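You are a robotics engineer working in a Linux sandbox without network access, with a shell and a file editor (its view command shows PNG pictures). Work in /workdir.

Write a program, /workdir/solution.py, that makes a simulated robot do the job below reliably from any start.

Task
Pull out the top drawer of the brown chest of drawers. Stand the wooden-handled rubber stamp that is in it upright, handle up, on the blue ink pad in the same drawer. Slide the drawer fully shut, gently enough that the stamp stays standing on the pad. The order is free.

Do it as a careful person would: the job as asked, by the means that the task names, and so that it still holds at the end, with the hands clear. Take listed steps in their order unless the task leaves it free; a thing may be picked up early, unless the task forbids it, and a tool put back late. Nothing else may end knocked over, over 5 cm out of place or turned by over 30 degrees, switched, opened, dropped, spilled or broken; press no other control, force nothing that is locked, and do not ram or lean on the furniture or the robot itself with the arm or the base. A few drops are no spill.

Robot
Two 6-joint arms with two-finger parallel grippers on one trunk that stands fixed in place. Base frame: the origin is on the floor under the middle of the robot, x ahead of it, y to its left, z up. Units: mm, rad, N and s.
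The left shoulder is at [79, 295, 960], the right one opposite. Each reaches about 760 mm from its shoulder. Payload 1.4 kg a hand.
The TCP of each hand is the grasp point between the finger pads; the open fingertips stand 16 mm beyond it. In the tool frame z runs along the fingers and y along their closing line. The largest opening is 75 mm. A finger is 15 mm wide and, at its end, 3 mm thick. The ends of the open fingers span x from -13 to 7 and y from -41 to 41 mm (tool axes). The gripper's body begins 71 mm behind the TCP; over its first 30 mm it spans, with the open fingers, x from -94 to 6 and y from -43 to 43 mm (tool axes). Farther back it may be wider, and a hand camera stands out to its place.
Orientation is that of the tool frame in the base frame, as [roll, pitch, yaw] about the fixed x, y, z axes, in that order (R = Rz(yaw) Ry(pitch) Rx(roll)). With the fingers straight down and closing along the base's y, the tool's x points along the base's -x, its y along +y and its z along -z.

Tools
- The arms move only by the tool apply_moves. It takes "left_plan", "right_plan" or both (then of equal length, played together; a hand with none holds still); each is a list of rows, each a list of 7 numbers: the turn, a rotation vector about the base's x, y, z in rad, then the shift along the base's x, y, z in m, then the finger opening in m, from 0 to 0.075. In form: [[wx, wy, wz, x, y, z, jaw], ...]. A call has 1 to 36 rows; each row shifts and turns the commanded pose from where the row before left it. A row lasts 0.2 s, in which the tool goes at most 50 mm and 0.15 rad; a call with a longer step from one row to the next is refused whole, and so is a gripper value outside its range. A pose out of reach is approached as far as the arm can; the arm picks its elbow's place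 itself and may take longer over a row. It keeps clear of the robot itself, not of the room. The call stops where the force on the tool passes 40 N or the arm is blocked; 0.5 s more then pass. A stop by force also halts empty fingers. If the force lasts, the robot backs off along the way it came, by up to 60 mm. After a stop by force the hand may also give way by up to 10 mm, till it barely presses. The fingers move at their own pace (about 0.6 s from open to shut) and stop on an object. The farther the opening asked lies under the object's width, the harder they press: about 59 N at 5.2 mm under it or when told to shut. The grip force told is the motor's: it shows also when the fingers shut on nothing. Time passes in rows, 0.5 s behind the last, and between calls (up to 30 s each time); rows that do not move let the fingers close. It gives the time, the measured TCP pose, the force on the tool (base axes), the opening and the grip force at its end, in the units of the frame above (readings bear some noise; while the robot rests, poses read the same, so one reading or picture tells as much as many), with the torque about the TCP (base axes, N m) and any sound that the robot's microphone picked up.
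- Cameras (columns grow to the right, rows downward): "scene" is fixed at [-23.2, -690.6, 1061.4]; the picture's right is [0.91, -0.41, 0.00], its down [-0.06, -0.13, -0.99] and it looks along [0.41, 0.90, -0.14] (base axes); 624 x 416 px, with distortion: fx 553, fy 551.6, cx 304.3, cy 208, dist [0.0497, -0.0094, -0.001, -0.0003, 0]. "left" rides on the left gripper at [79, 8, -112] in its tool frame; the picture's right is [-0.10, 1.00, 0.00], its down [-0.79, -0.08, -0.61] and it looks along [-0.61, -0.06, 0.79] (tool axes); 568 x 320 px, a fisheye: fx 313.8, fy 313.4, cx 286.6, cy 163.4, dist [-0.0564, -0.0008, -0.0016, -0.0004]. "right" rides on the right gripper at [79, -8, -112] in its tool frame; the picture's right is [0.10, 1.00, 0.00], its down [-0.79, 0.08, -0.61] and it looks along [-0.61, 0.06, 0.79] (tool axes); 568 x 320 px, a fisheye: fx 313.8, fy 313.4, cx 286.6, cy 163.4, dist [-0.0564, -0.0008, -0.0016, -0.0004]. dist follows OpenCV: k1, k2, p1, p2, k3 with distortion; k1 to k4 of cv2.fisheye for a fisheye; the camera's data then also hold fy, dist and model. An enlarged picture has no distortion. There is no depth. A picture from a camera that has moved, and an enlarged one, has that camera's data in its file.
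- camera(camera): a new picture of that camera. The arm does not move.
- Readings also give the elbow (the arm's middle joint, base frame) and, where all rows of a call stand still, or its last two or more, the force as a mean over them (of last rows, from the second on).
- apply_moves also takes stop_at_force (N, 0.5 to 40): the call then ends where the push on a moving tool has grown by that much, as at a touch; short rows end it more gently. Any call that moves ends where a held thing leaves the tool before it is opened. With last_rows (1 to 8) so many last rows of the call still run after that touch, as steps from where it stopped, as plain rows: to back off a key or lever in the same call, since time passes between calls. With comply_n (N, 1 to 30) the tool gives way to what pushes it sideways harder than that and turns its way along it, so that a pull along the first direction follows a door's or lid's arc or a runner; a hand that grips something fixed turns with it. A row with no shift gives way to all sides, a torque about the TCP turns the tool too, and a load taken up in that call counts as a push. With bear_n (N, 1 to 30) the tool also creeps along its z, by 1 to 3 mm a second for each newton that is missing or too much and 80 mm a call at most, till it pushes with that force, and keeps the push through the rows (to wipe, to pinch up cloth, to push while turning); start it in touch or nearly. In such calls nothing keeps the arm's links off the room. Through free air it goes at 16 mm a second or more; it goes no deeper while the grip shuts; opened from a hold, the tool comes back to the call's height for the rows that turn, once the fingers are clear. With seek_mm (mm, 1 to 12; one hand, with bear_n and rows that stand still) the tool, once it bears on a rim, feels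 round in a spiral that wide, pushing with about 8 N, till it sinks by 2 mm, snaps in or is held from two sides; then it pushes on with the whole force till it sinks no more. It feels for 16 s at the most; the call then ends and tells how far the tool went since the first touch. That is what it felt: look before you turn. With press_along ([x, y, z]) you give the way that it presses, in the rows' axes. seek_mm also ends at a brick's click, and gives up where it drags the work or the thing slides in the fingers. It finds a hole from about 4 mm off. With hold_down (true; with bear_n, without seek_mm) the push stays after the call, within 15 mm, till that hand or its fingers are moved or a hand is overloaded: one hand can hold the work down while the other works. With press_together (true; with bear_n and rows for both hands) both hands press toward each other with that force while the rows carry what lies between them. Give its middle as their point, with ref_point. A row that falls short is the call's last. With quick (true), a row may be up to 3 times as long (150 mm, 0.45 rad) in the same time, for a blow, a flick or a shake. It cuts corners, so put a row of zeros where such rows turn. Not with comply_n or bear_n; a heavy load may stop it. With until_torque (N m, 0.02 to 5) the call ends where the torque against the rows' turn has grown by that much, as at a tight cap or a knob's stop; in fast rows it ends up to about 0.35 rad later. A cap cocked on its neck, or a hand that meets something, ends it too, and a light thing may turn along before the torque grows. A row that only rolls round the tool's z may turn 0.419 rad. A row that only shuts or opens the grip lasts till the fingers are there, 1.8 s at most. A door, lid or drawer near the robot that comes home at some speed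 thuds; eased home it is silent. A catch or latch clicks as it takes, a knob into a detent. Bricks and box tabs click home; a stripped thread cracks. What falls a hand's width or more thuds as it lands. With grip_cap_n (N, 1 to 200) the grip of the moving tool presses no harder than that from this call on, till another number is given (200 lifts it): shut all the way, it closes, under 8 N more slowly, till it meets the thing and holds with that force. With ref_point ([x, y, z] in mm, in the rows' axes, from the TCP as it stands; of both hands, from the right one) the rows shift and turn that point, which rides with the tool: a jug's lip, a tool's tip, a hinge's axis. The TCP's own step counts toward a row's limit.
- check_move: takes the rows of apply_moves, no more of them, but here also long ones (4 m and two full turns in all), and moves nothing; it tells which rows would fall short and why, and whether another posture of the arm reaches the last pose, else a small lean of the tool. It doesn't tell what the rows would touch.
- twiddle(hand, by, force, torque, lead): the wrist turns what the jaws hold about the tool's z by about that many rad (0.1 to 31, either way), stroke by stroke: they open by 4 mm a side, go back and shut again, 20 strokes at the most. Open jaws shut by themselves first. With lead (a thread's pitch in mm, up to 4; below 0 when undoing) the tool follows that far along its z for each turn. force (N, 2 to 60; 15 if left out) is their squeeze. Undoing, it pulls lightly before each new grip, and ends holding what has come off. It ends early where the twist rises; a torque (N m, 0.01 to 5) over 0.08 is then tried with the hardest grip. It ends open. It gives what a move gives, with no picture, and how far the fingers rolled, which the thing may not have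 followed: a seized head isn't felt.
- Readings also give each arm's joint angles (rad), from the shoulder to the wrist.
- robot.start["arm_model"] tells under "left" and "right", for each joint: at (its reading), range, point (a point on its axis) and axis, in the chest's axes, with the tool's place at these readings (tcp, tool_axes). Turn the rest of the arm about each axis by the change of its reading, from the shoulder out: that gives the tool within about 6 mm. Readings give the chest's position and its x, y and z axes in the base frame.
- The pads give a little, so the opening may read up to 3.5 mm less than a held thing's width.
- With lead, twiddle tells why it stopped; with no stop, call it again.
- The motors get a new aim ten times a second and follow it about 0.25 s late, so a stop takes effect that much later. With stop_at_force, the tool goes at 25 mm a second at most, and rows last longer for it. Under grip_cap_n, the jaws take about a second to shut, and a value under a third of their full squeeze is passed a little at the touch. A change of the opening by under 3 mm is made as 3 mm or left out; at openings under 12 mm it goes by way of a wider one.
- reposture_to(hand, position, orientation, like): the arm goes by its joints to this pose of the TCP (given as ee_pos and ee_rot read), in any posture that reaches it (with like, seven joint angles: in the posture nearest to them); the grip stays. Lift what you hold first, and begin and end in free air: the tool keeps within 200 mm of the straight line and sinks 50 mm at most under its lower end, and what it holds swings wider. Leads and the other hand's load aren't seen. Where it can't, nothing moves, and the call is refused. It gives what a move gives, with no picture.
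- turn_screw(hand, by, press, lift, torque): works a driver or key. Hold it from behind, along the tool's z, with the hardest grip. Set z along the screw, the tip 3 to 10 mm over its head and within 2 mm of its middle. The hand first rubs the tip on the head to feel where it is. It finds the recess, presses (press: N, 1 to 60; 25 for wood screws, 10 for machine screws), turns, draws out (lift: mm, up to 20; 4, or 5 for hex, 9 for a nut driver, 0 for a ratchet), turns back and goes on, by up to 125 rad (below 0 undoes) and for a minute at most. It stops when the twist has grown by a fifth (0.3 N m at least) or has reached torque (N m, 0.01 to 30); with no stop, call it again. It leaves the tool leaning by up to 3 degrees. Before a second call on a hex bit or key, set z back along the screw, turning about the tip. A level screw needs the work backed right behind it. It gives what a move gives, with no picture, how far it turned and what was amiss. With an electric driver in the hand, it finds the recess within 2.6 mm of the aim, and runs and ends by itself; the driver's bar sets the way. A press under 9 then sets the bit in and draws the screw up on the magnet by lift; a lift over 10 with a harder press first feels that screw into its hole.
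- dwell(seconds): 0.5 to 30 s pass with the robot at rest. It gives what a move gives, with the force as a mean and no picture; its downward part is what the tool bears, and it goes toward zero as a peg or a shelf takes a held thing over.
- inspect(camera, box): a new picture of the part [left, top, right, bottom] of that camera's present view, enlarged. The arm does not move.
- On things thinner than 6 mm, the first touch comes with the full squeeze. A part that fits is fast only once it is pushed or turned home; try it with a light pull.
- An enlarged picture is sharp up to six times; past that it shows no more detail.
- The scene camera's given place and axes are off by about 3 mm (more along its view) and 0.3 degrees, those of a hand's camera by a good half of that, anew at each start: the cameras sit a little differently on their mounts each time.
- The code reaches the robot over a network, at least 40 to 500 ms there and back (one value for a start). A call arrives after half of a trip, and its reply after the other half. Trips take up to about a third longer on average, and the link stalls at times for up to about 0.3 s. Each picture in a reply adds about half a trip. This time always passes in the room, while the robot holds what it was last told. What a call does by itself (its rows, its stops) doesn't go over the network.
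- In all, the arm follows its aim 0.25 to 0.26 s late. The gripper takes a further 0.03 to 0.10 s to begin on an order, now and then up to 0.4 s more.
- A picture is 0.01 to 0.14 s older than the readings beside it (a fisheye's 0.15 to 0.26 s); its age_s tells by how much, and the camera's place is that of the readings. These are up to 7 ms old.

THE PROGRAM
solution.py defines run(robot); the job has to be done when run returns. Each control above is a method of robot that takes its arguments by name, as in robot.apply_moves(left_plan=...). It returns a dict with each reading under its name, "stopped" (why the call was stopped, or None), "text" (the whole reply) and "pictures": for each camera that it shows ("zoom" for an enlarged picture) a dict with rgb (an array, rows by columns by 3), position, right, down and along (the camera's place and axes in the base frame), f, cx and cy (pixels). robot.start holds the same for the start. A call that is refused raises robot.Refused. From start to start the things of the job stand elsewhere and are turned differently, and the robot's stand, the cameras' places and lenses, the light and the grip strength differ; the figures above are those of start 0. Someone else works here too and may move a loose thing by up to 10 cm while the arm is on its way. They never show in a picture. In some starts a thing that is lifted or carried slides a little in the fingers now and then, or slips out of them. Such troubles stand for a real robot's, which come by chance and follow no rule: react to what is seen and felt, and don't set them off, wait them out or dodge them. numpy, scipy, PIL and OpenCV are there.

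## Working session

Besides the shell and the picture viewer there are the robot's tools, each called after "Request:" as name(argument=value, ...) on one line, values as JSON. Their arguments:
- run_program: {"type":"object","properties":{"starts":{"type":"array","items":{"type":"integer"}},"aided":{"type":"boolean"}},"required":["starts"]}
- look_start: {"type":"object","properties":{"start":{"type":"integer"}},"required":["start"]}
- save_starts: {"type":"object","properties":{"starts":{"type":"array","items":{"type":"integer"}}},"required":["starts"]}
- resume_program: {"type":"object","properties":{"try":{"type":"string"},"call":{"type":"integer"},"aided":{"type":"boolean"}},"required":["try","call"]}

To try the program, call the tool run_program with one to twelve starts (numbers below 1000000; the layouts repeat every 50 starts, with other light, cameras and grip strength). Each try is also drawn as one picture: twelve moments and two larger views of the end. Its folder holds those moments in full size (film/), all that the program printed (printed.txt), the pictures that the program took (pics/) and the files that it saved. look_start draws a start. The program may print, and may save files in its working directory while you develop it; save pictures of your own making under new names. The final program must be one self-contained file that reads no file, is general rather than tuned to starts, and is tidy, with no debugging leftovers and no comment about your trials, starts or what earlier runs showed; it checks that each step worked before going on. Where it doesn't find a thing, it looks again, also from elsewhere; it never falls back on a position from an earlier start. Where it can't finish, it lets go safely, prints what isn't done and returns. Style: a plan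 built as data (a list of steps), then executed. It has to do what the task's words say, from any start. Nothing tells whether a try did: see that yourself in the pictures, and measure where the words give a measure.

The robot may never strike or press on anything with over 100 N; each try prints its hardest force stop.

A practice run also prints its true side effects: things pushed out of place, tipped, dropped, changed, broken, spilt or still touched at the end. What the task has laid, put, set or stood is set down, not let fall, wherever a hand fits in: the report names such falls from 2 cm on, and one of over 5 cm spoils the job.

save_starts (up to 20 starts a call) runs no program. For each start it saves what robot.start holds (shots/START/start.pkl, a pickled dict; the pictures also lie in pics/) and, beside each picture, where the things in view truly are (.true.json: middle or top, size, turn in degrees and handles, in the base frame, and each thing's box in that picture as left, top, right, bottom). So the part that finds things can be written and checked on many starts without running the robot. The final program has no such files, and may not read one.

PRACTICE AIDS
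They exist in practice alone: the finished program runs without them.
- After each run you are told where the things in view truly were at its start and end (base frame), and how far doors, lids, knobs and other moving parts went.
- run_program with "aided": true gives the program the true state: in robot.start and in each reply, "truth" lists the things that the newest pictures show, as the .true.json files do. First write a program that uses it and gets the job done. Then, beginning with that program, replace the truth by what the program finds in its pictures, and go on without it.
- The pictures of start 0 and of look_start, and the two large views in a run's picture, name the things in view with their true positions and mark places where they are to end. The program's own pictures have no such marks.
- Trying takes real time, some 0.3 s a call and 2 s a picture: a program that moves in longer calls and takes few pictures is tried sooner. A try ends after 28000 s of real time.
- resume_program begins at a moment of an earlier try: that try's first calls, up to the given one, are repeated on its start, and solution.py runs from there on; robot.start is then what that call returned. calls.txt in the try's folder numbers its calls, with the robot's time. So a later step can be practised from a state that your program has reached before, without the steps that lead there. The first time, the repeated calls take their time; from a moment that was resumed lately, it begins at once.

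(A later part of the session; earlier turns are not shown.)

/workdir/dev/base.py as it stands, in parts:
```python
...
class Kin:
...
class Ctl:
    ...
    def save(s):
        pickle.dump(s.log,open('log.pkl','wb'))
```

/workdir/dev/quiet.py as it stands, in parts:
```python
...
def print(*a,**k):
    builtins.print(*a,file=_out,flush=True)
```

```bash
cd /workdir; ls; ls dev runs; cat dev/base.py; cat dev/camlib.py; cat dev/knob.py; cat dev/quiet.py; cat dev/mont.py
```

```text
dev
pics
runs
shots
solution.py
start0
dev:
base.py
camlib.py
e1.py
e2.py
e3.py
e4.py
e5.py
e6.py
e7.py
kin.py
knob.py
knobdata.pkl
lay.py
layouts.json
mont.py
quiet.py
t1.py
t2.py
t3.py
t4.py
t5.py
t6.py
t7.py
t8.py
t9.py

runs:
002_start1
004_start0
005_start0
005_start4
005_start8
006_start3
007_start13
007_start5
008_start1
008_start10
008_start11
008_start12
008_start14
008_start15
008_start16
008_start18
008_start2
008_start6
008_start7
008_start9
009_start5
010_start12
011_start12
import numpy as np, pickle, cv2
from scipy.spatial.transform import Rotation as Rot
np.set_printoptions(precision=2,suppress=True,linewidth=150)
DOWN=np.diag([-1.,1,-1])
def rx(a): c,s=np.cos(a),np.sin(a); return np.array([[1,0,0],[0,c,-s],[0,s,c]])
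def ry(a): c,s=np.cos(a),np.sin(a); return np.array([[c,0,s],[0,1,0],[-s,0,c]])
def rz(a): c,s=np.cos(a),np.sin(a); return np.array([[c,-s,0],[s,c,0],[0,0,1]])
def ori(yaw,tilt,roll=0):
    return rz(np.radians(yaw))@ry(-np.radians(tilt))@DOWN@rz(np.radians(roll))
class Kin:
    def __init__(s,start,hand):
        m=start['arm_model'][hand]
        idx=[0,1,3,4,5,6]
        at=np.array(m['at'])[idx]; s.rng=np.array(m['range'])[idx]
        o=np.array(start['chest position'])
        pt=np.array(m['point'])[idx]+o; ax=np.array(m['axis'])[idx]
        ref=np.array([0,0,np.pi/2,0,np.pi/2,0])
        R=np.eye(3); t=np.zeros(3); P=[];A=[]
        for p,a,d in zip(pt,ax,ref-at):
            P.append(R@p+t); A.append(R@a)
            r=Rot.from_rotvec(a/np.linalg.norm(a)*d).as_matrix()
            t=t+R@(p-r@p); R=R@r
        tcp=R@(np.array(m['tcp'])+o)+t
        s.R0=ry(np.pi/2)
        s.o=np.array([P[0][0],P[0][1],P[1][2]]); s.d0=P[1][0]-P[0][0]
        s.l1=P[2][2]-P[1][2]; f=P[3]-P[2]; s.l2=np.hypot(f[0],f[2]); s.a2=np.arctan2(f[0],f[2])
        s.l3=P[4][0]-P[3][0]
        s.w=s.R0.T@(np.array([P[4][0],P[3][1],P[3][2]])-tcp)
        s.sg=np.sign([A[0][2],A[4][2],A[5][0]])
    def fk(s,q,full=False):
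        Z=rz(s.sg[0]*q[0]); a1=q[1]; a2=q[1]+q[2]-np.pi/2+s.a2; a=q[1]+q[2]-np.pi/2+q[3]
        p2=np.array([s.d0,0,0]); p3=p2+s.l1*np.array([np.sin(a1),0,np.cos(a1)])
        p4=p3+s.l2*np.array([np.sin(a2),0,np.cos(a2)]); W=p4+s.l3*np.array([np.cos(a),0,-np.sin(a)])
        R=Z@ry(a)@rz(s.sg[1]*(q[4]-np.pi/2))@rx(s.sg[2]*q[5])@s.R0
        p=s.o+Z@W-R@s.w
        if full: return p,R,np.array([s.o+Z@x for x in (p2,p3,p4,W)])
        return p,R
    def ik(s,p,R):
        W=p+R@s.w-s.o
        psi=np.arctan2(W[1],W[0]); M=rz(-psi)@R@s.R0.T
        a=np.arctan2(-M[2,0],M[0,0]); b=np.arcsin(np.clip(M[1,0],-1,1)); c=np.arctan2(-M[1,2],M[1,1])
        if a<-np.pi/2: a+=2*np.pi
        u=np.hypot(W[0],W[1])-s.d0-s.l3*np.cos(a); v=W[2]+s.l3*np.sin(a)
        ce=(u*u+v*v-s.l1**2-s.l2**2)/(2*s.l1*s.l2)
        if abs(ce)>1: return None,-1.
        e=np.arccos(ce); q1=np.arctan2(u,v)-np.arctan2(s.l2*np.sin(e),s.l1+s.l2*ce)
        q2=e+np.pi/2-s.a2
        q=np.array([s.sg[0]*psi,q1,q2,a-q1-q2+np.pi/2,s.sg[1]*b+np.pi/2,s.sg[2]*c])
        return q,min(np.min(q-s.rng[:,0]),np.min(s.rng[:,1]-q),e-0.2)
class Ctl:
    def __init__(s,robot):
        s.r=robot; s.last=robot.start; s.log=[('start',robot.start)]
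        s.cmd={h:s.pose(h) for h in ('left','right')}
        s.jaw={h:min(75,s.last[h+'_grip_width']+.1) for h in s.cmd}
        s.K={h:Kin(robot.start,h) for h in s.cmd}
    def pose(s,h):
        return np.array(s.last[h+'_ee_pos'],float),Rot.from_euler('xyz',s.last[h+'_ee_rot']).as_matrix()
    def keep(s,r,tag):
        s.log.append((tag,r))
        if 'left_ee_pos' in r: s.last=r
        return r
    def play(s,h,poses,tag='',hold=0,**kw):
        rows=[]; p0,R0=s.cmd[h]
        for p,R in poses:
            rows.append([*Rot.from_matrix(R@R0.T).as_rotvec(),*((p-p0)/1000),s.jaw[h]/1000]); p0,R0=p,R
        rows+=[[0,0,0,0,0,0,s.jaw[h]/1000]]*hold
        for i in range(0,len(rows),36):
            r=s.keep(s.r.apply_moves(**{h+'_plan':[[float(x) for x in a] for a in rows[i:i+36]]},**kw),tag)
            bad=[k for k in r if 'out of reach' in k]
            if r['stopped'] or bad: break
        s.cmd[h]=(p0,R0)
        m,M=s.pose(h)
        print(tag,h,'t',r['clock'],'cmd',p0,'err',m-p0,'rot',np.degrees(Rot.from_matrix(M@R0.T).as_rotvec()),'F',r[h+'_force'],'w',r[h+'_grip_width'],r[h+'_grasp_force'],'stop',r['stopped'],[(k,r[k]) for k in r if 'reach' in k or 'sound' in k or 'heard' in k])
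        if r['stopped'] or bad: s.cmd[h]=(m,M)
        return r
    def go(s,h,p=None,R=None,jaw=None,step=35,**kw):
        p0,R0=s.cmd[h]
        p=p0 if p is None else np.array(p,float); R=R0 if R is None else R
        if jaw is not None: s.jaw[h]=jaw
        w=Rot.from_matrix(R@R0.T).as_rotvec()
        n=int(max(1,np.ceil(np.linalg.norm(p-p0)/step),np.ceil(np.linalg.norm(w)/0.12)))
        return s.play(h,[(p0+(p-p0)*t,Rot.from_rotvec(w*t).as_matrix()@R0) for t in np.arange(1,n+1)/n],**kw)
    def goj(s,h,p,R,jaw=None,**kw):
        K=s.K[h]; q0,_=K.ik(*s.cmd[h]); q1,m=K.ik(np.array(p,float),R)
        assert m>0,(m,q1)
        if jaw is not None: s.jaw[h]=jaw
        n=1
        while True:
            P=[K.fk(q0+(q1-q0)*t) for t in np.arange(n+1)/n]
            if all(np.linalg.norm(a[0]-b[0])<42 and Rot.from_matrix(a[1]@b[1].T).magnitude()<0.135 for a,b in zip(P,P[1:])): break
            n+=1
        return s.play(h,P[1:],**kw)
    def cam(s,c,tag=''):
        return s.keep(s.r.camera(camera=c),tag)
    def save(s):
        pickle.dump(s.log,open('log.pkl','wb'))
import numpy as np, cv2
class Cam:
    def __init__(s,pic):
        s.rgb=pic.get('rgb'); s.t=np.array(pic['position'],float)
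        M=np.array([pic['right'],pic['down'],pic['along']],float).T
        U,_,V=np.linalg.svd(M); s.R=U@V
        s.K=np.array([[pic['f'],0,pic['cx']],[0,pic.get('fy',pic['f']),pic['cy']],[0,0,1.]])
        s.model=pic.get('model'); s.dist=np.array(pic.get('dist',[0,0,0,0,0]),float)
    def projc(s,X):
        X=np.asarray(X,float); x,y,z=X[...,0],X[...,1],X[...,2]
        if s.model=='fisheye':
            r=np.hypot(x,y)+1e-9; th=np.arctan2(r,z); t2=np.minimum(th,1.4)**2; k=s.dist
            g=th*(1+t2*(k[0]+t2*(k[1]+t2*(k[2]+t2*k[3]))))/r; a,b=x*g,y*g
        else:
            z=np.maximum(z,1e-3); a,b=x/z,y/z; r2=np.minimum(a*a+b*b,1.5); k=s.dist
            g=1+r2*(k[0]+r2*(k[1]+r2*k[4]))
            a,b=a*g+2*k[2]*a*b+k[3]*(r2+2*a*a),b*g+k[2]*(r2+2*b*b)+2*k[3]*a*b
        return np.stack([a*s.K[0,0]+s.K[0,2],b*s.K[1,1]+s.K[1,2]],-1)
    def proj(s,P): return s.projc((np.asarray(P,float)-s.t)@s.R)
    def rayc(s,px):
        px=np.asarray(px,float); sh=px.shape[:-1]; p=px.reshape(-1,1,2)
        n=(cv2.fisheye.undistortPoints(p,s.K,s.dist) if s.model=='fisheye' else cv2.undistortPoints(p,s.K,s.dist)).reshape(*sh,2)
        d=np.concatenate([n,np.ones((*sh,1))],-1); return d/np.linalg.norm(d,axis=-1,keepdims=True)
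    def ray(s,px): return s.rayc(px)@s.R.T
    def onz(s,px,z):
        d=s.ray(px); return s.t+d*((z-s.t[2])/d[...,2:3])
def tri(obs):
    A=np.zeros((3,3)); b=np.zeros(3)
    for c,px in obs:
        d=c.ray(px); M=np.eye(3)-np.outer(d,d); A+=M; b+=M@c.t
    return np.linalg.solve(A,b)
from camlib import *
def knob_blobs(rgb):
    logs=np.log(rgb.astype('f4')+6)
    red=logs[...,0]-logs[...,1]; blue=logs[...,2]
    H,W=red.shape; found=[]
    for r in (3.5,4.5,6,8,10.5,14,18):
        disc=np.zeros((2*int(r)+3,)*2,'f4'); yy,xx=np.indices(disc.shape)-(int(r)+1)
        disc=np.clip(r+.5-np.hypot(xx,yy),0,1).astype('f4'); disc/=disc.sum()
        def ring(img):
            soft=cv2.GaussianBlur(img,(0,0),0.3*r)
            return np.sort([cv2.warpAffine(soft,np.array([[1,0,1.7*r*np.cos(a)],[0,1,1.7*r*np.sin(a)]]),(W,H),borderMode=cv2.BORDER_REPLICATE) for a in np.arange(12)*np.pi/6],0)
        wood=ring(red)[2]; pale=wood-cv2.filter2D(red,-1,disc)
        bright=cv2.filter2D(blue,-1,disc)-ring(blue)[8]
        score=np.where((wood>0.1)&(pale>0.04)&(bright>0.1),pale+0.25*bright,0).astype('f4')
        peak=(score==cv2.dilate(score,np.ones((5,5))))&(score>0.12)
        found+=[(score[y,x]*r**0.25,x,y,r) for y,x in zip(*np.nonzero(peak))]
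    out=[]
    for s,x,y,r in sorted(found,reverse=True):
        if all(np.hypot(x-a,y-b)>1.5*(r+c) for a,b,c in out): out.append((x,y,r))
    return out,None
import builtins
_out=open('out.txt','w')
def print(*a,**k):
    builtins.print(*a,file=_out,flush=True)
import sys
from PIL import Image, ImageDraw
out=sys.argv[1]; nc=int(sys.argv[2]); fs=sys.argv[3:]
ims=[]
for f in fs:
    im=Image.open(f).convert('RGB')
    if im.size==(568,320): im=im.rotate(180)
    ImageDraw.Draw(im).text((5,5),'/'.join(f.split('/')[-3::2]),fill='red'); ims.append(im)
w=max(i.size[0] for i in ims); h=max(i.size[1] for i in ims)
W=Image.new('RGB',(w*nc,h*((len(ims)+nc-1)//nc)))
for j,im in enumerate(ims): W.paste(im,((j%nc)*w,(j//nc)*h))
W.save(out)
```

View /workdir/start0/pics/000_scene.png

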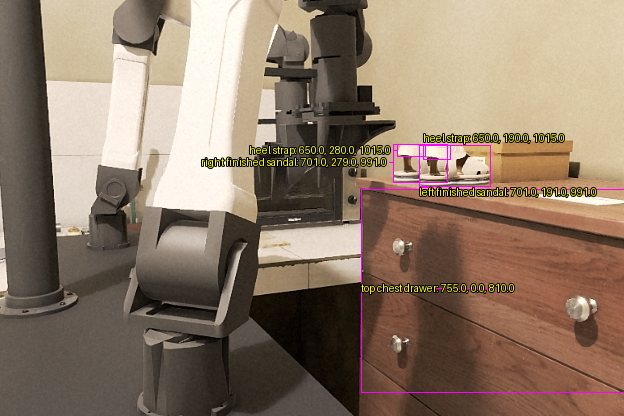

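```bash
cd /workdir; ls runs/008_start12 runs/008_start12/pics; cat dev/e4.py 2>/dev/null | head -80; cat runs/008_start12/calls.txt | cut -c1-200
```

```text
runs/008_start12:
calls.txt
film
film.png
log.pkl
out.txt
pics
printed.txt
solution.py

runs/008_start12/pics:
000_left.json
000_left.png
000_right.json
000_right.png
000_scene.json
000_scene.png
002_left.json
002_left.png
004_right.json
004_right.png
008_left.json
008_left.png
011_left.json
011_left.png
015_left.json
015_left.png
020_left.json
020_left.png
CAM={'left':np.array([79,8,-112.]),'right':np.array([79,-8,-112.])}
PARK=np.array([0,-0.6,1.9,1.35,np.pi/2,0])
def run(robot):
    c=Ctl(robot)
    try:
        tr={t['name']:t for t in robot.start['truth']}
        D=tr['top chest drawer']; H=np.array(D['handles']); v=H[0]-H[1]; v/=np.linalg.norm(v); u=np.array([v[1],-v[0],0]); yaw=np.degrees(np.arctan2(u[1],u[0]))
        O=H.mean(0)
        for h,sg in (('left',1),('right',-1)):
            c.goj(h,[300,sg*250,1000],ori(-sg*15,28),tag='survey'); c.cam(h,'survey')
        best=None
        for h in c.K:
            for k in H:
                R=ori(yaw,64); far=-1; mm=9
                for d in range(0,181,10):
                    p=k-d*u; q,m=c.K[h].ik(p,R)
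                    if m<0.08 or (p+R@CAM[h])[0]<200: break
                    far=d; mm=min(m,mm)
                if best is None or (far,mm)>best[0]: best=((far,mm),h,k,R)
        (far,mm),h,k,R=best; print(best[:3])
        o='left' if h=='right' else 'right'
        c.goj(o,*c.K[o].fk(PARK),tag='park')
        c.goj(h,k-110*u+[0,0,20],R,tag='pre')
        c.cam(h,'knob')
        c.go(h,k-45*u,R,tag='pre2')
        c.cam(h,'knob')
        c.go(h,k-0*u+[0,0,-2],R,tag='at',step=15)
        c.go(h,jaw=0,tag='grip')
        c.cam(h,'grip')
        c.go(h,k-far*u+[0,0,-2],R,tag='pull',step=10)
        m,M=c.pose(h)
        c.go(h,m,R,tag='relax',step=10)
        c.go(h,jaw=70,tag='open')
        r=c.cam(h,'pulled'); now=[t for t in r['truth'] if t['name']=='top chest drawer'][0]['now']
        c.go(h,m-5*u+[0,0,60],R,tag='back')
        c.go(h,m-15*u+[0,0,170],ori(yaw,45),tag='up',jaw=75)
        # largest opening that keeps off the slab
        dmax=0
        for d in range(0,341,5):
            P=np.array([O+(25-d)*u+s*v for s in np.linspace(-380,380,60)]+[O-d*u-8*u+s*v for s in (-201,201)])
            if np.any((P[:,0]<166+15)&(abs(P[:,1])<433+15)): break
            dmax=d
        cands=[]
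        for s in range(-280,281,20):
            for yw in (-90,90):
                R=ori(yaw+yw,0)
                ms=[c.K[h].ik(O+(42-d)*u+s*v+[0,0,z],R)[1] for d in np.linspace(now,dmax+45,6) for z in (60,130)]
                if abs(abs(s)-201)>50: cands.append((min(min(ms),0.25)-abs(s)/2000,s,R))
        m,s,R=max(cands,key=lambda a:a[0]); print('hook',m,s,dmax)
        c.goj(h,O+(42-now)*u+s*v+[0,0,140],R,tag='above',jaw=66)
        c.cam(h,'above')
        c.go(h,O+(42-now)*u+s*v+[0,0,60],R,tag='down',step=20)
        c.go(h,O+(25-dmax)*u+s*v+[0,0,60],R,tag='pull2',step=10)
        m,M=c.pose(h); lag=(m-c.cmd[h][0])@u
        c.go(h,c.cmd[h][0]-lag*u,R,tag='pull3',step=6)
        m,M=c.pose(h)
        c.go(h,m+14*u,R,tag='relax',step=10)
        c.go(h,m+14*u+[0,0,80],R,tag='up',jaw=75)
        seen={}
        for hh in [h,o]:
            for side in ([230,80,-70] if hh=='left' else [-230,-80,70]):
                cands=[]
                tgt=O-(dmax/2-30)*u+v*side
                for z in [1120,1150,1180]:
                    for yw in range(-180,180,10):
                        for tilt in [-38,-30,-20]:
                            R=ori(yw,tilt); p=np.array([*tgt[:2],z])-R@CAM[hh]
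                            q,m=c.K[hh].ik(p,R)
                            if m>0.08 and abs(yw)<130: cands.append((z-tilt*3+m*50,p,R))
                if not cands: continue
                _,p,R=max(cands,key=lambda a:a[0])
                c.goj(hh,p,R,tag='view')
                r=c.cam(hh,'view'); seen.update({t['name']:t for t in r['truth']})
            c.goj(hh,*c.K[hh].fk(PARK),tag='park')
        now=seen['top chest drawer']['now']; print('now',now,'dmax',dmax)
        O=H.mean(0)-now*u
        for n,t in seen.items():
            if t['centre'][2]<900 and 'size' in t:
                d=np.array(t['centre'])-O
                print('THING',n,'u,v',round(d@u),round(d@v),'z',t['foot_top_z'],t['size'],'yaw',round(t['yaw']-yaw),'tilt',t['tilt'])
1 1.8 s apply_moves
2 2.1 s camera
3 4.7 s apply_moves
4 5.0 s camera
5 6.9 s apply_moves
6 9.8 s apply_moves
7 10.2 s camera
8 11.7 s apply_moves
9 12.1 s camera
10 14.0 s apply_moves
11 15.6 s apply_moves
12 16.0 s camera
13 21.8 s apply_moves
14 23.1 s apply_moves
15 24.4 s apply_moves
16 24.8 s camera
17 26.2 s apply_moves
18 27.9 s apply_moves
19 30.1 s apply_moves
20 31.2 s apply_moves
```

```bash
cd /workdir; cat dev/e5.py | head -80; cat dev/layouts.json | head -c 3000; cat dev/t7.py
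```

```text
CAM={'left':np.array([79,8,-112.]),'right':np.array([79,-8,-112.])}
PARK=np.array([0,-0.6,1.9,1.35,np.pi/2,0])
def run(robot):
    c=Ctl(robot)
    try:
        tr={t['name']:t for t in robot.start['truth']}
        D=tr['top chest drawer']; H=np.array(D['handles']); v=H[0]-H[1]; v/=np.linalg.norm(v); u=np.array([v[1],-v[0],0]); yaw=np.degrees(np.arctan2(u[1],u[0]))
        O=H.mean(0)
        for h,sg in (('left',1),('right',-1)):
            c.goj(h,[300,sg*250,1000],ori(-sg*15,28),tag='survey'); c.cam(h,'survey')
        best=None
        for h in c.K:
            for k in H:
                R=ori(yaw,64); far=-1; mm=9
                for d in range(0,231,10):
                    p=k-d*u; q,m=c.K[h].ik(p,R)
                    if m<0.08 or (p+R@CAM[h])[0]<200: break
                    far=d; mm=min(m,mm)
                if best is None or (far,mm)>best[0]: best=((far,mm),h,k,R)
        (far,mm),h,k,R=best; print(best[:3])
        o='left' if h=='right' else 'right'
        c.goj(o,*c.K[o].fk(PARK),tag='park')
        c.goj(h,k-110*u+[0,0,20],R,tag='pre')
        c.cam(h,'knob')
        c.go(h,k-45*u,R,tag='pre2')
        c.cam(h,'knob')
        c.go(h,k-0*u+[0,0,-2],R,tag='at',step=15)
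        c.go(h,jaw=0,tag='grip')
        c.cam(h,'grip')
        c.go(h,k-far*u+[0,0,-2],R,tag='pull',step=10)
        m,M=c.pose(h)
        c.go(h,m,R,tag='relax',step=10)
        c.go(h,jaw=70,tag='open')
        r=c.cam(h,'pulled'); now=[t for t in r['truth'] if t['name']=='top chest drawer'][0]['now']
        c.go(h,m-5*u+[0,0,60],R,tag='back')
        c.go(h,m-15*u+[0,0,170],ori(yaw,45),tag='up',jaw=75)
        seen={}; dmax=0
        for hh in [h,o]:
            if hh==o and 'size stamp' in seen and 'ink pad' in seen: break
            for side in ([200,0,-200] if hh=='left' else [-200,0,200]):
                cands=[]
                for z in [990,1010,1030]:
                    for yw in (0,-20,20,-40,40):
                        for tilt in [0,10,20]:
                            R=ori(yaw+yw,tilt); p=O+(130-now)*u+v*side; p[2]=z
                            q,m=c.K[hh].ik(p,R)
                            if m>0.08: cands.append((z-tilt*3-abs(yw),p,R))
                if not cands: continue
                _,p,R=max(cands,key=lambda a:a[0])
                c.goj(hh,p,R,tag='view')
                r=c.cam(hh,'view'); seen.update({t['name']:t for t in r['truth']})
            c.goj(hh,*c.K[hh].fk(PARK),tag='park')
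        now=seen['top chest drawer']['now']; print('now',now,'dmax',dmax)
        O=H.mean(0)-now*u
        for n,t in seen.items():
            if t['centre'][2]<900 and 'size' in t:
                d=np.array(t['centre'])-O
                print('THING',n,'u,v',round(d@u),round(d@v),'z',t['foot_top_z'],t['size'],'yaw',round(t['yaw']-yaw),'tilt',t['tilt'])
    finally: c.save()
{"0": {"chest": [585.0, 0.0, 0], "size stamp": [103, -146, -48, 0], "ink pad": [212, 28, -155, 0], "tape measure": [143, -281, -70, 1]}, "4": {"chest": [590.0, -590.0, -45], "size stamp": [175, 18, -73, 0], "ink pad": [344, 187, -175, 0], "tape measure": [267, -250, -70, 1]}, "8": {"chest": [535.0, -50.0, 0], "size stamp": [166, 14, -133, 0], "ink pad": [229, 163, 68, 0], "tape measure": [143, -108, -70, 1]}, "3": {"chest": [585.0, -50.0, 0]}, "13": {"chest": [534.0, -100.0, 0], "size stamp": [206, -39, 158, 0], "tape measure": [268, -250, -70, 1], "ink pad": [253, 190, 75, 0]}, "5": {"chest": [591.0, -96.0, -45]}, "1": {"chest": [635.0, -50.0, 0], "size stamp": [89, 137, -162, 0], "ink pad": [257, 216, 136, 0], "tape measure": [144, -90, -70, 1]}, "10": {"chest": [585.0, -100.0, 0], "size stamp": [261, -91, -105, 0], "ink pad": [122, 30, -174, 0], "tape measure": [184, -250, -70, 1]}, "11": {"chest": [585.0, -50.0, 0], "size stamp": [168, 57, 105, 0], "ink pad": [204, 196, -19, 0], "tape measure": [144, -99, -70, 1]}, "12": {"chest": [635.0, 0.0, 0]}, "14": {"chest": [535.0, 0.0, 0], "size stamp": [233, -170, -54, 0], "ink pad": [204, 62, 154, 0], "tape measure": [315, -250, -70, 1]}, "15": {"chest": [635.0, -51.0, 0]}, "16": {"chest": [535.0, 0.0, 0], "size stamp": [113, 82, 42, 0], "ink pad": [234, 200, -92, 0], "tape measure": [143, -137, -70, 1]}, "18": {"chest": [590.0, -95.0, -45], "size stamp":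 [266, -83, 154, 0], "ink pad": [303, 103, 43, 0], "tape measure": [177, -250, -70, 1]}, "2": {"chest": [635.0, 0.0, 0]}, "6": {"chest": [585.0, -100.0, 0], "size stamp": [148, -183, 84, 0], "ink pad": [131, 168, 13, 0], "tape measure": [143, -303, -70, 1]}, "7": {"chest": [585.0, 0.0, 0], "size stamp": [107, -55, 102, 0], "ink pad": [200, 169, -70, 0], "tape measure": [194, -250, -70, 1]}, "9": {"chest": [635.0, 0.0, 0]}}from knob import *
from base import *
from scipy.optimize import least_squares
data=pickle.load(open('knobdata.pkl','rb'))
Z=np.array([831,636,441,246.])
def model(Z,O,R): return np.array([[0,v,z] for z in Z for v in(201,-201)])@R.T+O
ms=[]
for i,c,tag,cam,s,O,R,B in data:
    if len(B)<3 or c=='scene': continue
    d=cam.ray(B[:,:2].astype(float)); e=model(Z,O,R)-cam.t; e/=np.linalg.norm(e,axis=1)[:,None]
    best=[]
    for a in range(len(d)):
        for b in range(8):
            if d[a]@e[b]<np.cos(.15): continue
            Q=Rot.from_rotvec(np.cross(d[a],e[b]))
            for it in range(2):
                A=np.arccos(np.clip(Q.apply(d)@e.T,-1,1)); m=[(k,A[k].argmin()) for k in range(len(d)) if A[k].min()<(.06,.03)[it]]
                if len(m)>1: Q=Rot.align_vectors(e[[x[1] for x in m]],d[[x[0] for x in m]])[0]
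            if len(m)>len(best): best=m
    if len(best)>=4: ms.append((i,c,tag,cam,s,O,R,d[[x[0] for x in best]],[x[1] for x in best],len(B)))
def fit(Z,m):
    i,c,tag,cam,s,O,R,d,k,n=m
    def f(x):
        e=model(Z,O,R)[k]-cam.t-x[3:]; e/=np.linalg.norm(e,axis=1)[:,None]
        return np.r_[(Rot.from_rotvec(x[:3]).apply(d)-e).ravel()/0.003,x[3:]/10]
    return least_squares(f,np.zeros(6),x_scale=[.01]*3+[5]*3)
r=least_squares(lambda z:np.concatenate([fit(np.r_[831,z],m).fun for m in ms]),Z[1:],diff_step=1e-3,max_nfev=6); Z=np.r_[831,r.x]; print(Z)
rows=[]
for m in sorted(ms,key=lambda m:(m[0],m[1])):
    i,c,tag,cam,s,O,R,d,k,n=m; r=fit(Z,m); x=r.x
    p=np.array(s[c+'_ee_pos']); Q=Rot.from_rotvec(x[:3]); dt=cam.t+x[3:]+Q.apply(p-cam.t)-p
    rows.append((i,c,tag,x,dt,s[c+'_joint angles']))
    if i<12: print(i,c,tag,len(k),n,'rot',np.degrees(x[:3]).round(1),'cam',x[3:].round(0),'tcp',dt.round(0),'rms',np.sqrt(np.mean(r.fun**2)).round(2))
for c in('left','right'):
  for tag in('start','survey'):
    X=np.array([np.r_[np.degrees(r[3][:3]),r[3][3:],r[4]] for r in rows if r[1]==c and r[2]==tag]); print(c,tag,len(X),X.mean(0).round(1),X.std(0).round(1))
```

```bash
cd /workdir; ls runs/008_start11/pics runs/008_start13/pics runs/008_start14/pics runs/008_start10/pics 2>/dev/null | grep png | tr '\n' ' '; python3 - <<'E'
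import pickle,glob
for f in sorted(glob.glob('runs/00[578]_*/log.pkl')):
    L=pickle.load(open(f,'rb'))
    print(f,[(i,t,list(r['pictures'])) for i,(t,r) in enumerate(L) if r.get('pictures') and t=='view'])
E
```

```text
000_left.png 000_right.png 000_scene.png 002_left.png 004_right.png 008_right.png 011_right.png 014_right.png 019_right.png 024_right.png 000_left.png 000_right.png 000_scene.png 002_left.png 004_right.png 008_left.png 010_left.png 014_left.png 019_left.png 024_left.png 000_left.png 000_right.png 000_scene.png 002_left.png 004_right.png 008_right.png 010_right.png 013_right.png 018_right.png 023_right.png runs/005_start0/log.pkl [(14, 'view', ['left']), (16, 'view', ['left']), (19, 'view', ['right']), (21, 'view', ['right'])]
runs/005_start4/log.pkl [(14, 'view', ['right']), (16, 'view', ['right'])]
runs/005_start8/log.pkl [(14, 'view', ['left']), (16, 'view', ['left']), (19, 'view', ['right']), (21, 'view', ['right'])]
runs/007_start13/log.pkl [(27, 'view', ['right']), (29, 'view', ['right']), (31, 'view', ['right']), (34, 'view', ['left']), (36, 'view', ['left'])]
runs/007_start5/log.pkl []
runs/008_start1/log.pkl [(21, 'view', ['right'])]
runs/008_start10/log.pkl [(20, 'view', ['right'])]
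runs/008_start11/log.pkl [(20, 'view', ['left'])]
runs/008_start12/log.pkl []
runs/008_start14/log.pkl [(20, 'view', ['right'])]
runs/008_start15/log.pkl []
runs/008_start16/log.pkl [(20, 'view', ['right'])]
runs/008_start18/log.pkl [(21, 'view', ['right'])]
runs/008_start2/log.pkl []
runs/008_start6/log.pkl [(20, 'view', ['right'])]
runs/008_start7/log.pkl [(20, 'view', ['right'])]
runs/008_start9/log.pkl []
```

```bash
cd /workdir; python3 - <<'E'
import pickle,glob
from PIL import Image,ImageDraw
ims=[]
for f in sorted(glob.glob('runs/00[578]_*/log.pkl')):
    L=pickle.load(open(f,'rb'))
    for i,(t,r) in enumerate(L):
        if r.get('pictures') and t=='view':
            im=Image.fromarray(list(r['pictures'].values())[0]['rgb']).rotate(180)
            ImageDraw.Draw(im).text((5,5),f'{f} {i}',fill='red'); ims.append(im)
print(len(ims))
W=Image.new('RGB',(568*3,320*4))
for j,im in enumerate(ims[::2][:12]): W.paste(im,((j%3)*568,(j//3)*320))
W.save('pics/m.png')
E
```

```text
23
```

View /workdir/pics/m.png

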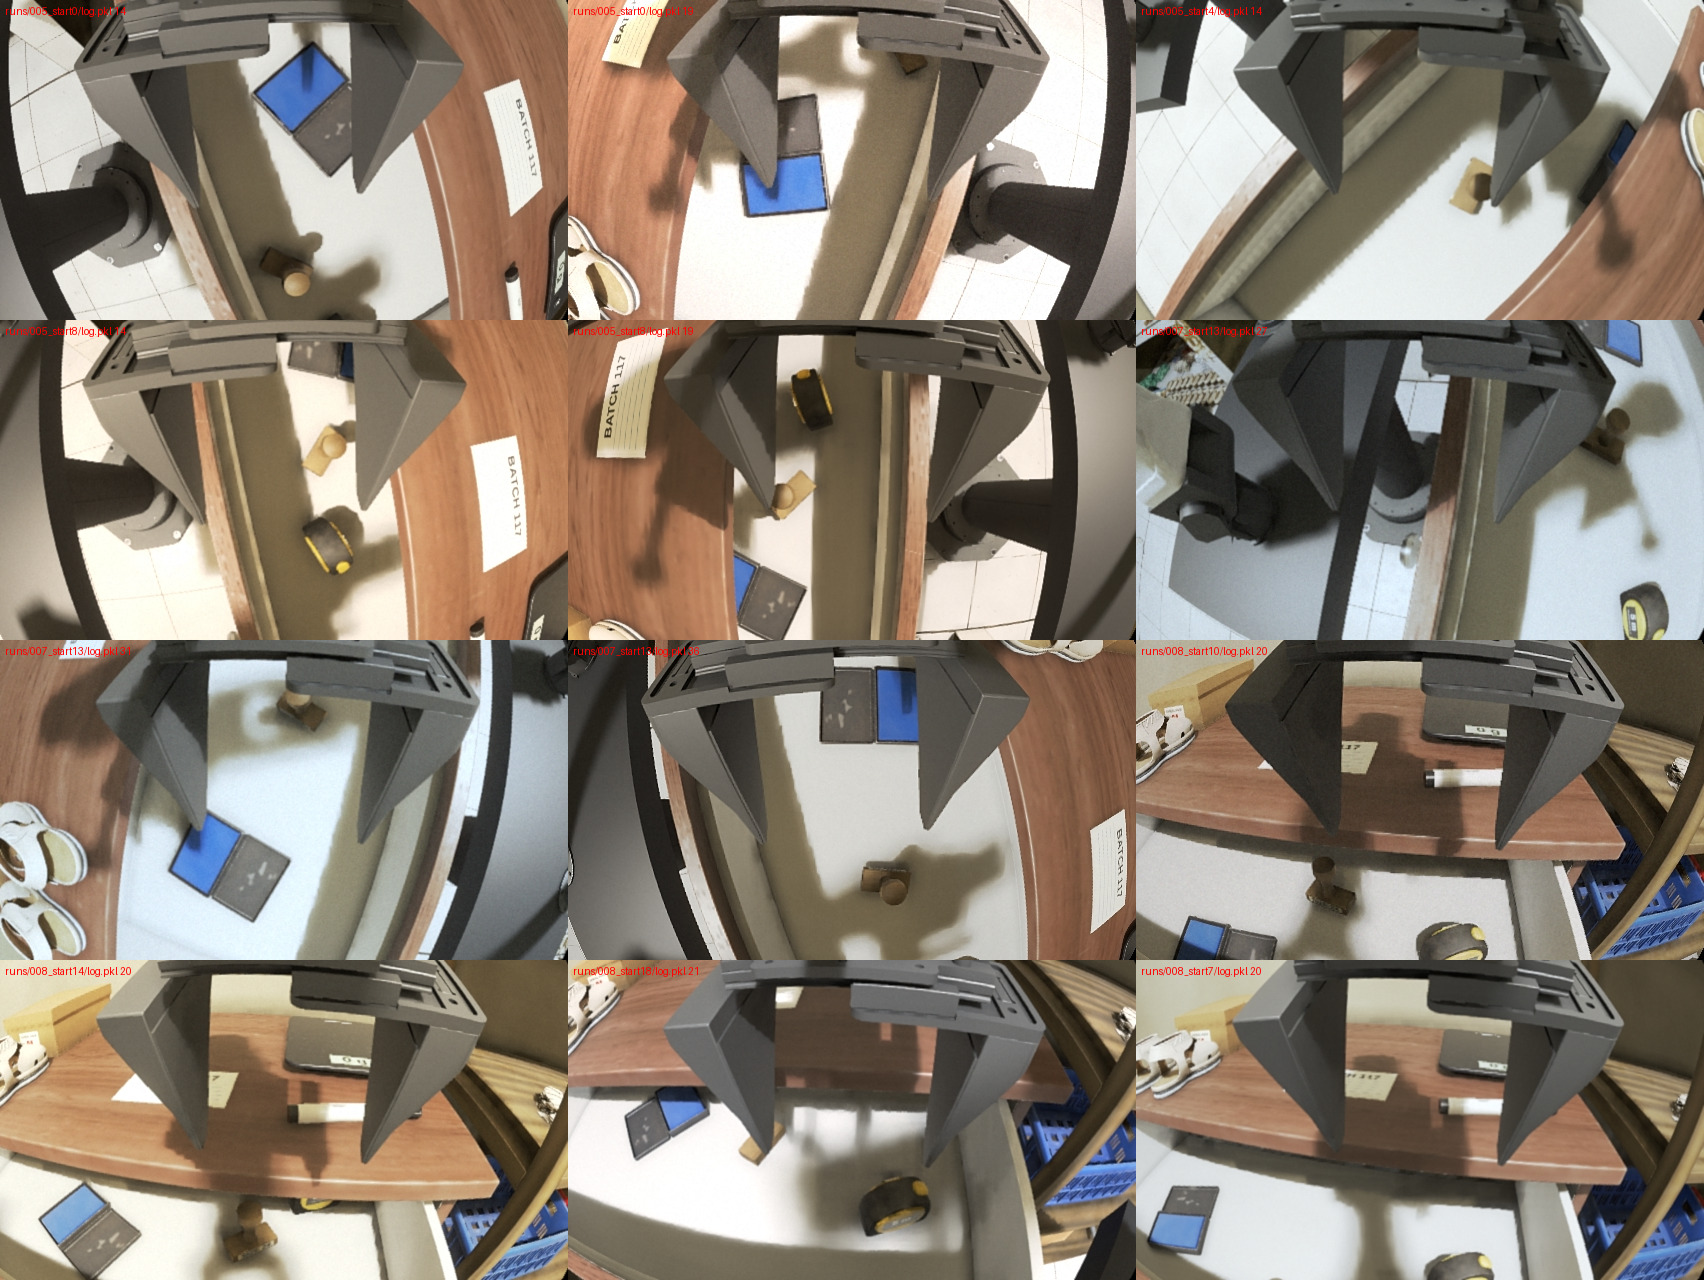

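```bash
cd /workdir; python3 - <<'E'
import sys; sys.path.insert(0,'dev')
from base import *
for i in (0,4,7,13,22):
    s=pickle.load(open(f'shots/{i}/start.pkl','rb'))
    for h in ('left','right'):
        K=Kin(s,h)
        print(i,h,K.o,round(K.d0,2),round(K.l1,2),round(K.l2,2),round(K.a2,4),round(K.l3,2),K.w,K.sg,s[h+'_ee_pos'],s['chest position'])
print(K.rng); print(s['arm_model']['right'])
print(s.keys())
E
```

```text
0 left [ 60.  300.1 960. ] 19.98 264.0 252.25 1.3304 74.07 [ -44.04   -0.01 -166.26] [-1.  1. -1.] [324.5, 226.4, 948.9] [0.0, 0.1, 960.0]
0 right [  60.  -299.9  960. ] 19.94 264.01 252.28 1.3305 74.04 [ -43.95   -0.04 -166.25] [ 1. -1.  1.] [268.0, -53.0, 1005.6] [0.0, 0.1, 960.0]
4 left [ 60.  300.1 959.9] 19.98 264.04 252.3 1.3307 74.01 [ -44.09   -0.07 -166.31] [-1.  1. -1.] [273.4, -14.9, 951.1] [0.0, 0.1, 959.9]
4 right [  60.  -299.9  959.9] 19.99 264.01 252.25 1.3308 73.97 [ -43.97    0.02 -166.3 ] [ 1. -1.  1.] [185.7, -629.5, 951.5] [0.0, 0.1, 959.9]
7 left [ 60.1 299.9 960. ] 19.99 264.03 252.24 1.3307 74.05 [ -43.96   -0.05 -166.25] [-1.  1. -1.] [357.4, 334.9, 949.5] [0.1, -0.1, 960.0]
7 right [  60.1 -300.1  960. ] 20.01 264.04 252.29 1.3309 74.04 [ -44.14   -0.04 -166.22] [ 1. -1.  1.] [269.1, -38.5, 950.0] [0.1, -0.1, 960.0]
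13 left [ 59.9 300.2 960. ] 20.03 264.01 252.28 1.3309 73.94 [ -44.04   -0.06 -166.36] [-1.  1. -1.] [338.3, 205.2, 949.6] [-0.1, 0.2, 960.0]
13 right [  59.9 -299.8  960. ] 20.02 264.02 252.26 1.3307 74.06 [ -43.93   -0.04 -166.29] [ 1. -1.  1.] [263.7, -64.5, 971.9] [-0.1, 0.2, 960.0]
22 left [ 59.9 300.1 960.1] 20.01 264.04 252.22 1.3306 73.99 [ -44.04   -0.01 -166.33] [-1.  1. -1.] [332.5, 215.2, 982.0] [-0.1, 0.1, 960.1]
22 right [  59.9 -299.9  960.1] 19.98 263.98 252.28 1.3306 74.05 [ -44.      0.07 -166.31] [ 1. -1.  1.] [323.3, -76.6, 949.9] [-0.1, 0.1, 960.1]
[[-2.58  3.02]
 [-1.54  2.06]
 [ 0.03  3.05]
 [-1.54  1.54]
 [ 0.03  3.11]
 [-2.06  2.06]]
{'at': [0.6257, 0.42045, 0.0, 1.43379, 1.28613, 1.56312, 0.62151], 'range': [[-2.58309, 3.01942], [-1.53589, 2.05949], [0.0, 0.0], [0.03491, 3.05433], [-1.53589, 1.53589], [0.03491, 3.10669], [-2.05949, 2.05949]], 'point': [[60.0, -300.0, -40.9], [76.2, -288.3, 0.0], [76.2, -288.3, 0.0], [163.5, -225.2, 241.0], [367.8, -77.6, 230.1], [399.9, -54.4, 156.1], [367.8, -77.3, 120.8]], 'axis': [[0.0, 0.0, 1.0], [-0.5856, 0.8106, 0.0], [0.0, 0.0, 0.0], [-0.5856, 0.8106, 0.0], [-0.5856, 0.8106, 0.0], [-0.8106, -0.5856, -0.0011], [-0.0036, 0.0069, -1.0]], 'slides': [False, False, False, False, False, False, False], 'tcp': [323.3, -76.6, -10.1], 'tool_axes': [[-1.0, -0.0041, 0.0036], [-0.0041, 1.0, 0.0069], [-0.0036, 0.0069, -1.0]]}
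dict_keys(['stopped', 'text', 'clock', 'left_ee_pos', 'left_ee_rot', 'left_force', 'left_torque', 'left_grip_width', 'left_grasp_force', 'left_joint angles', 'left_elbow', 'right_ee_pos', 'right_ee_rot', 'right_force', 'right_torque', 'right_grip_width', 'right_grasp_force', 'right_joint angles', 'right_elbow', 'chest position', 'chest axes', 'pictures', 'arm_model'])
```

```bash
cd /workdir; python3 dev/mont.py pics/m.png 3 shots/{0,1,4,5,8,13}/pics/000_scene.png shots/{4,5,18}/pics/000_left.png 2>&1 | tail -1; ls shots/4 shots/4/pics; cat shots/4/pics/000_scene.true.json | head -c 1500
```

```text
shots/4:
pics
start.pkl

shots/4/pics:
000_left.json
000_left.png
000_left.true.json
000_right.json
000_right.png
000_right.true.json
000_scene.json
000_scene.png
000_scene.true.json
{"time_s": 0.0, "things": [{"name": "top chest drawer", "centre": [710.0, -710.0, 810.0], "handles": [[733.0, -448.0, 831.0], [448.0, -733.0, 831.0]], "moves": "slides", "axis": [-0.71, 0.71, 0.0], "now": 0.0, "shut_open": [0.0, 343.0], "box": [54, 184, 186, 420]}, {"name": "marker pen", "centre": [467.0, -849.0, 959.0], "size": [135.0, 20.0, 18.0], "yaw": -125.0, "tilt": 0, "foot_top_z": [950.0, 968.0], "box": [137, 168, 149, 183]}]}
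```

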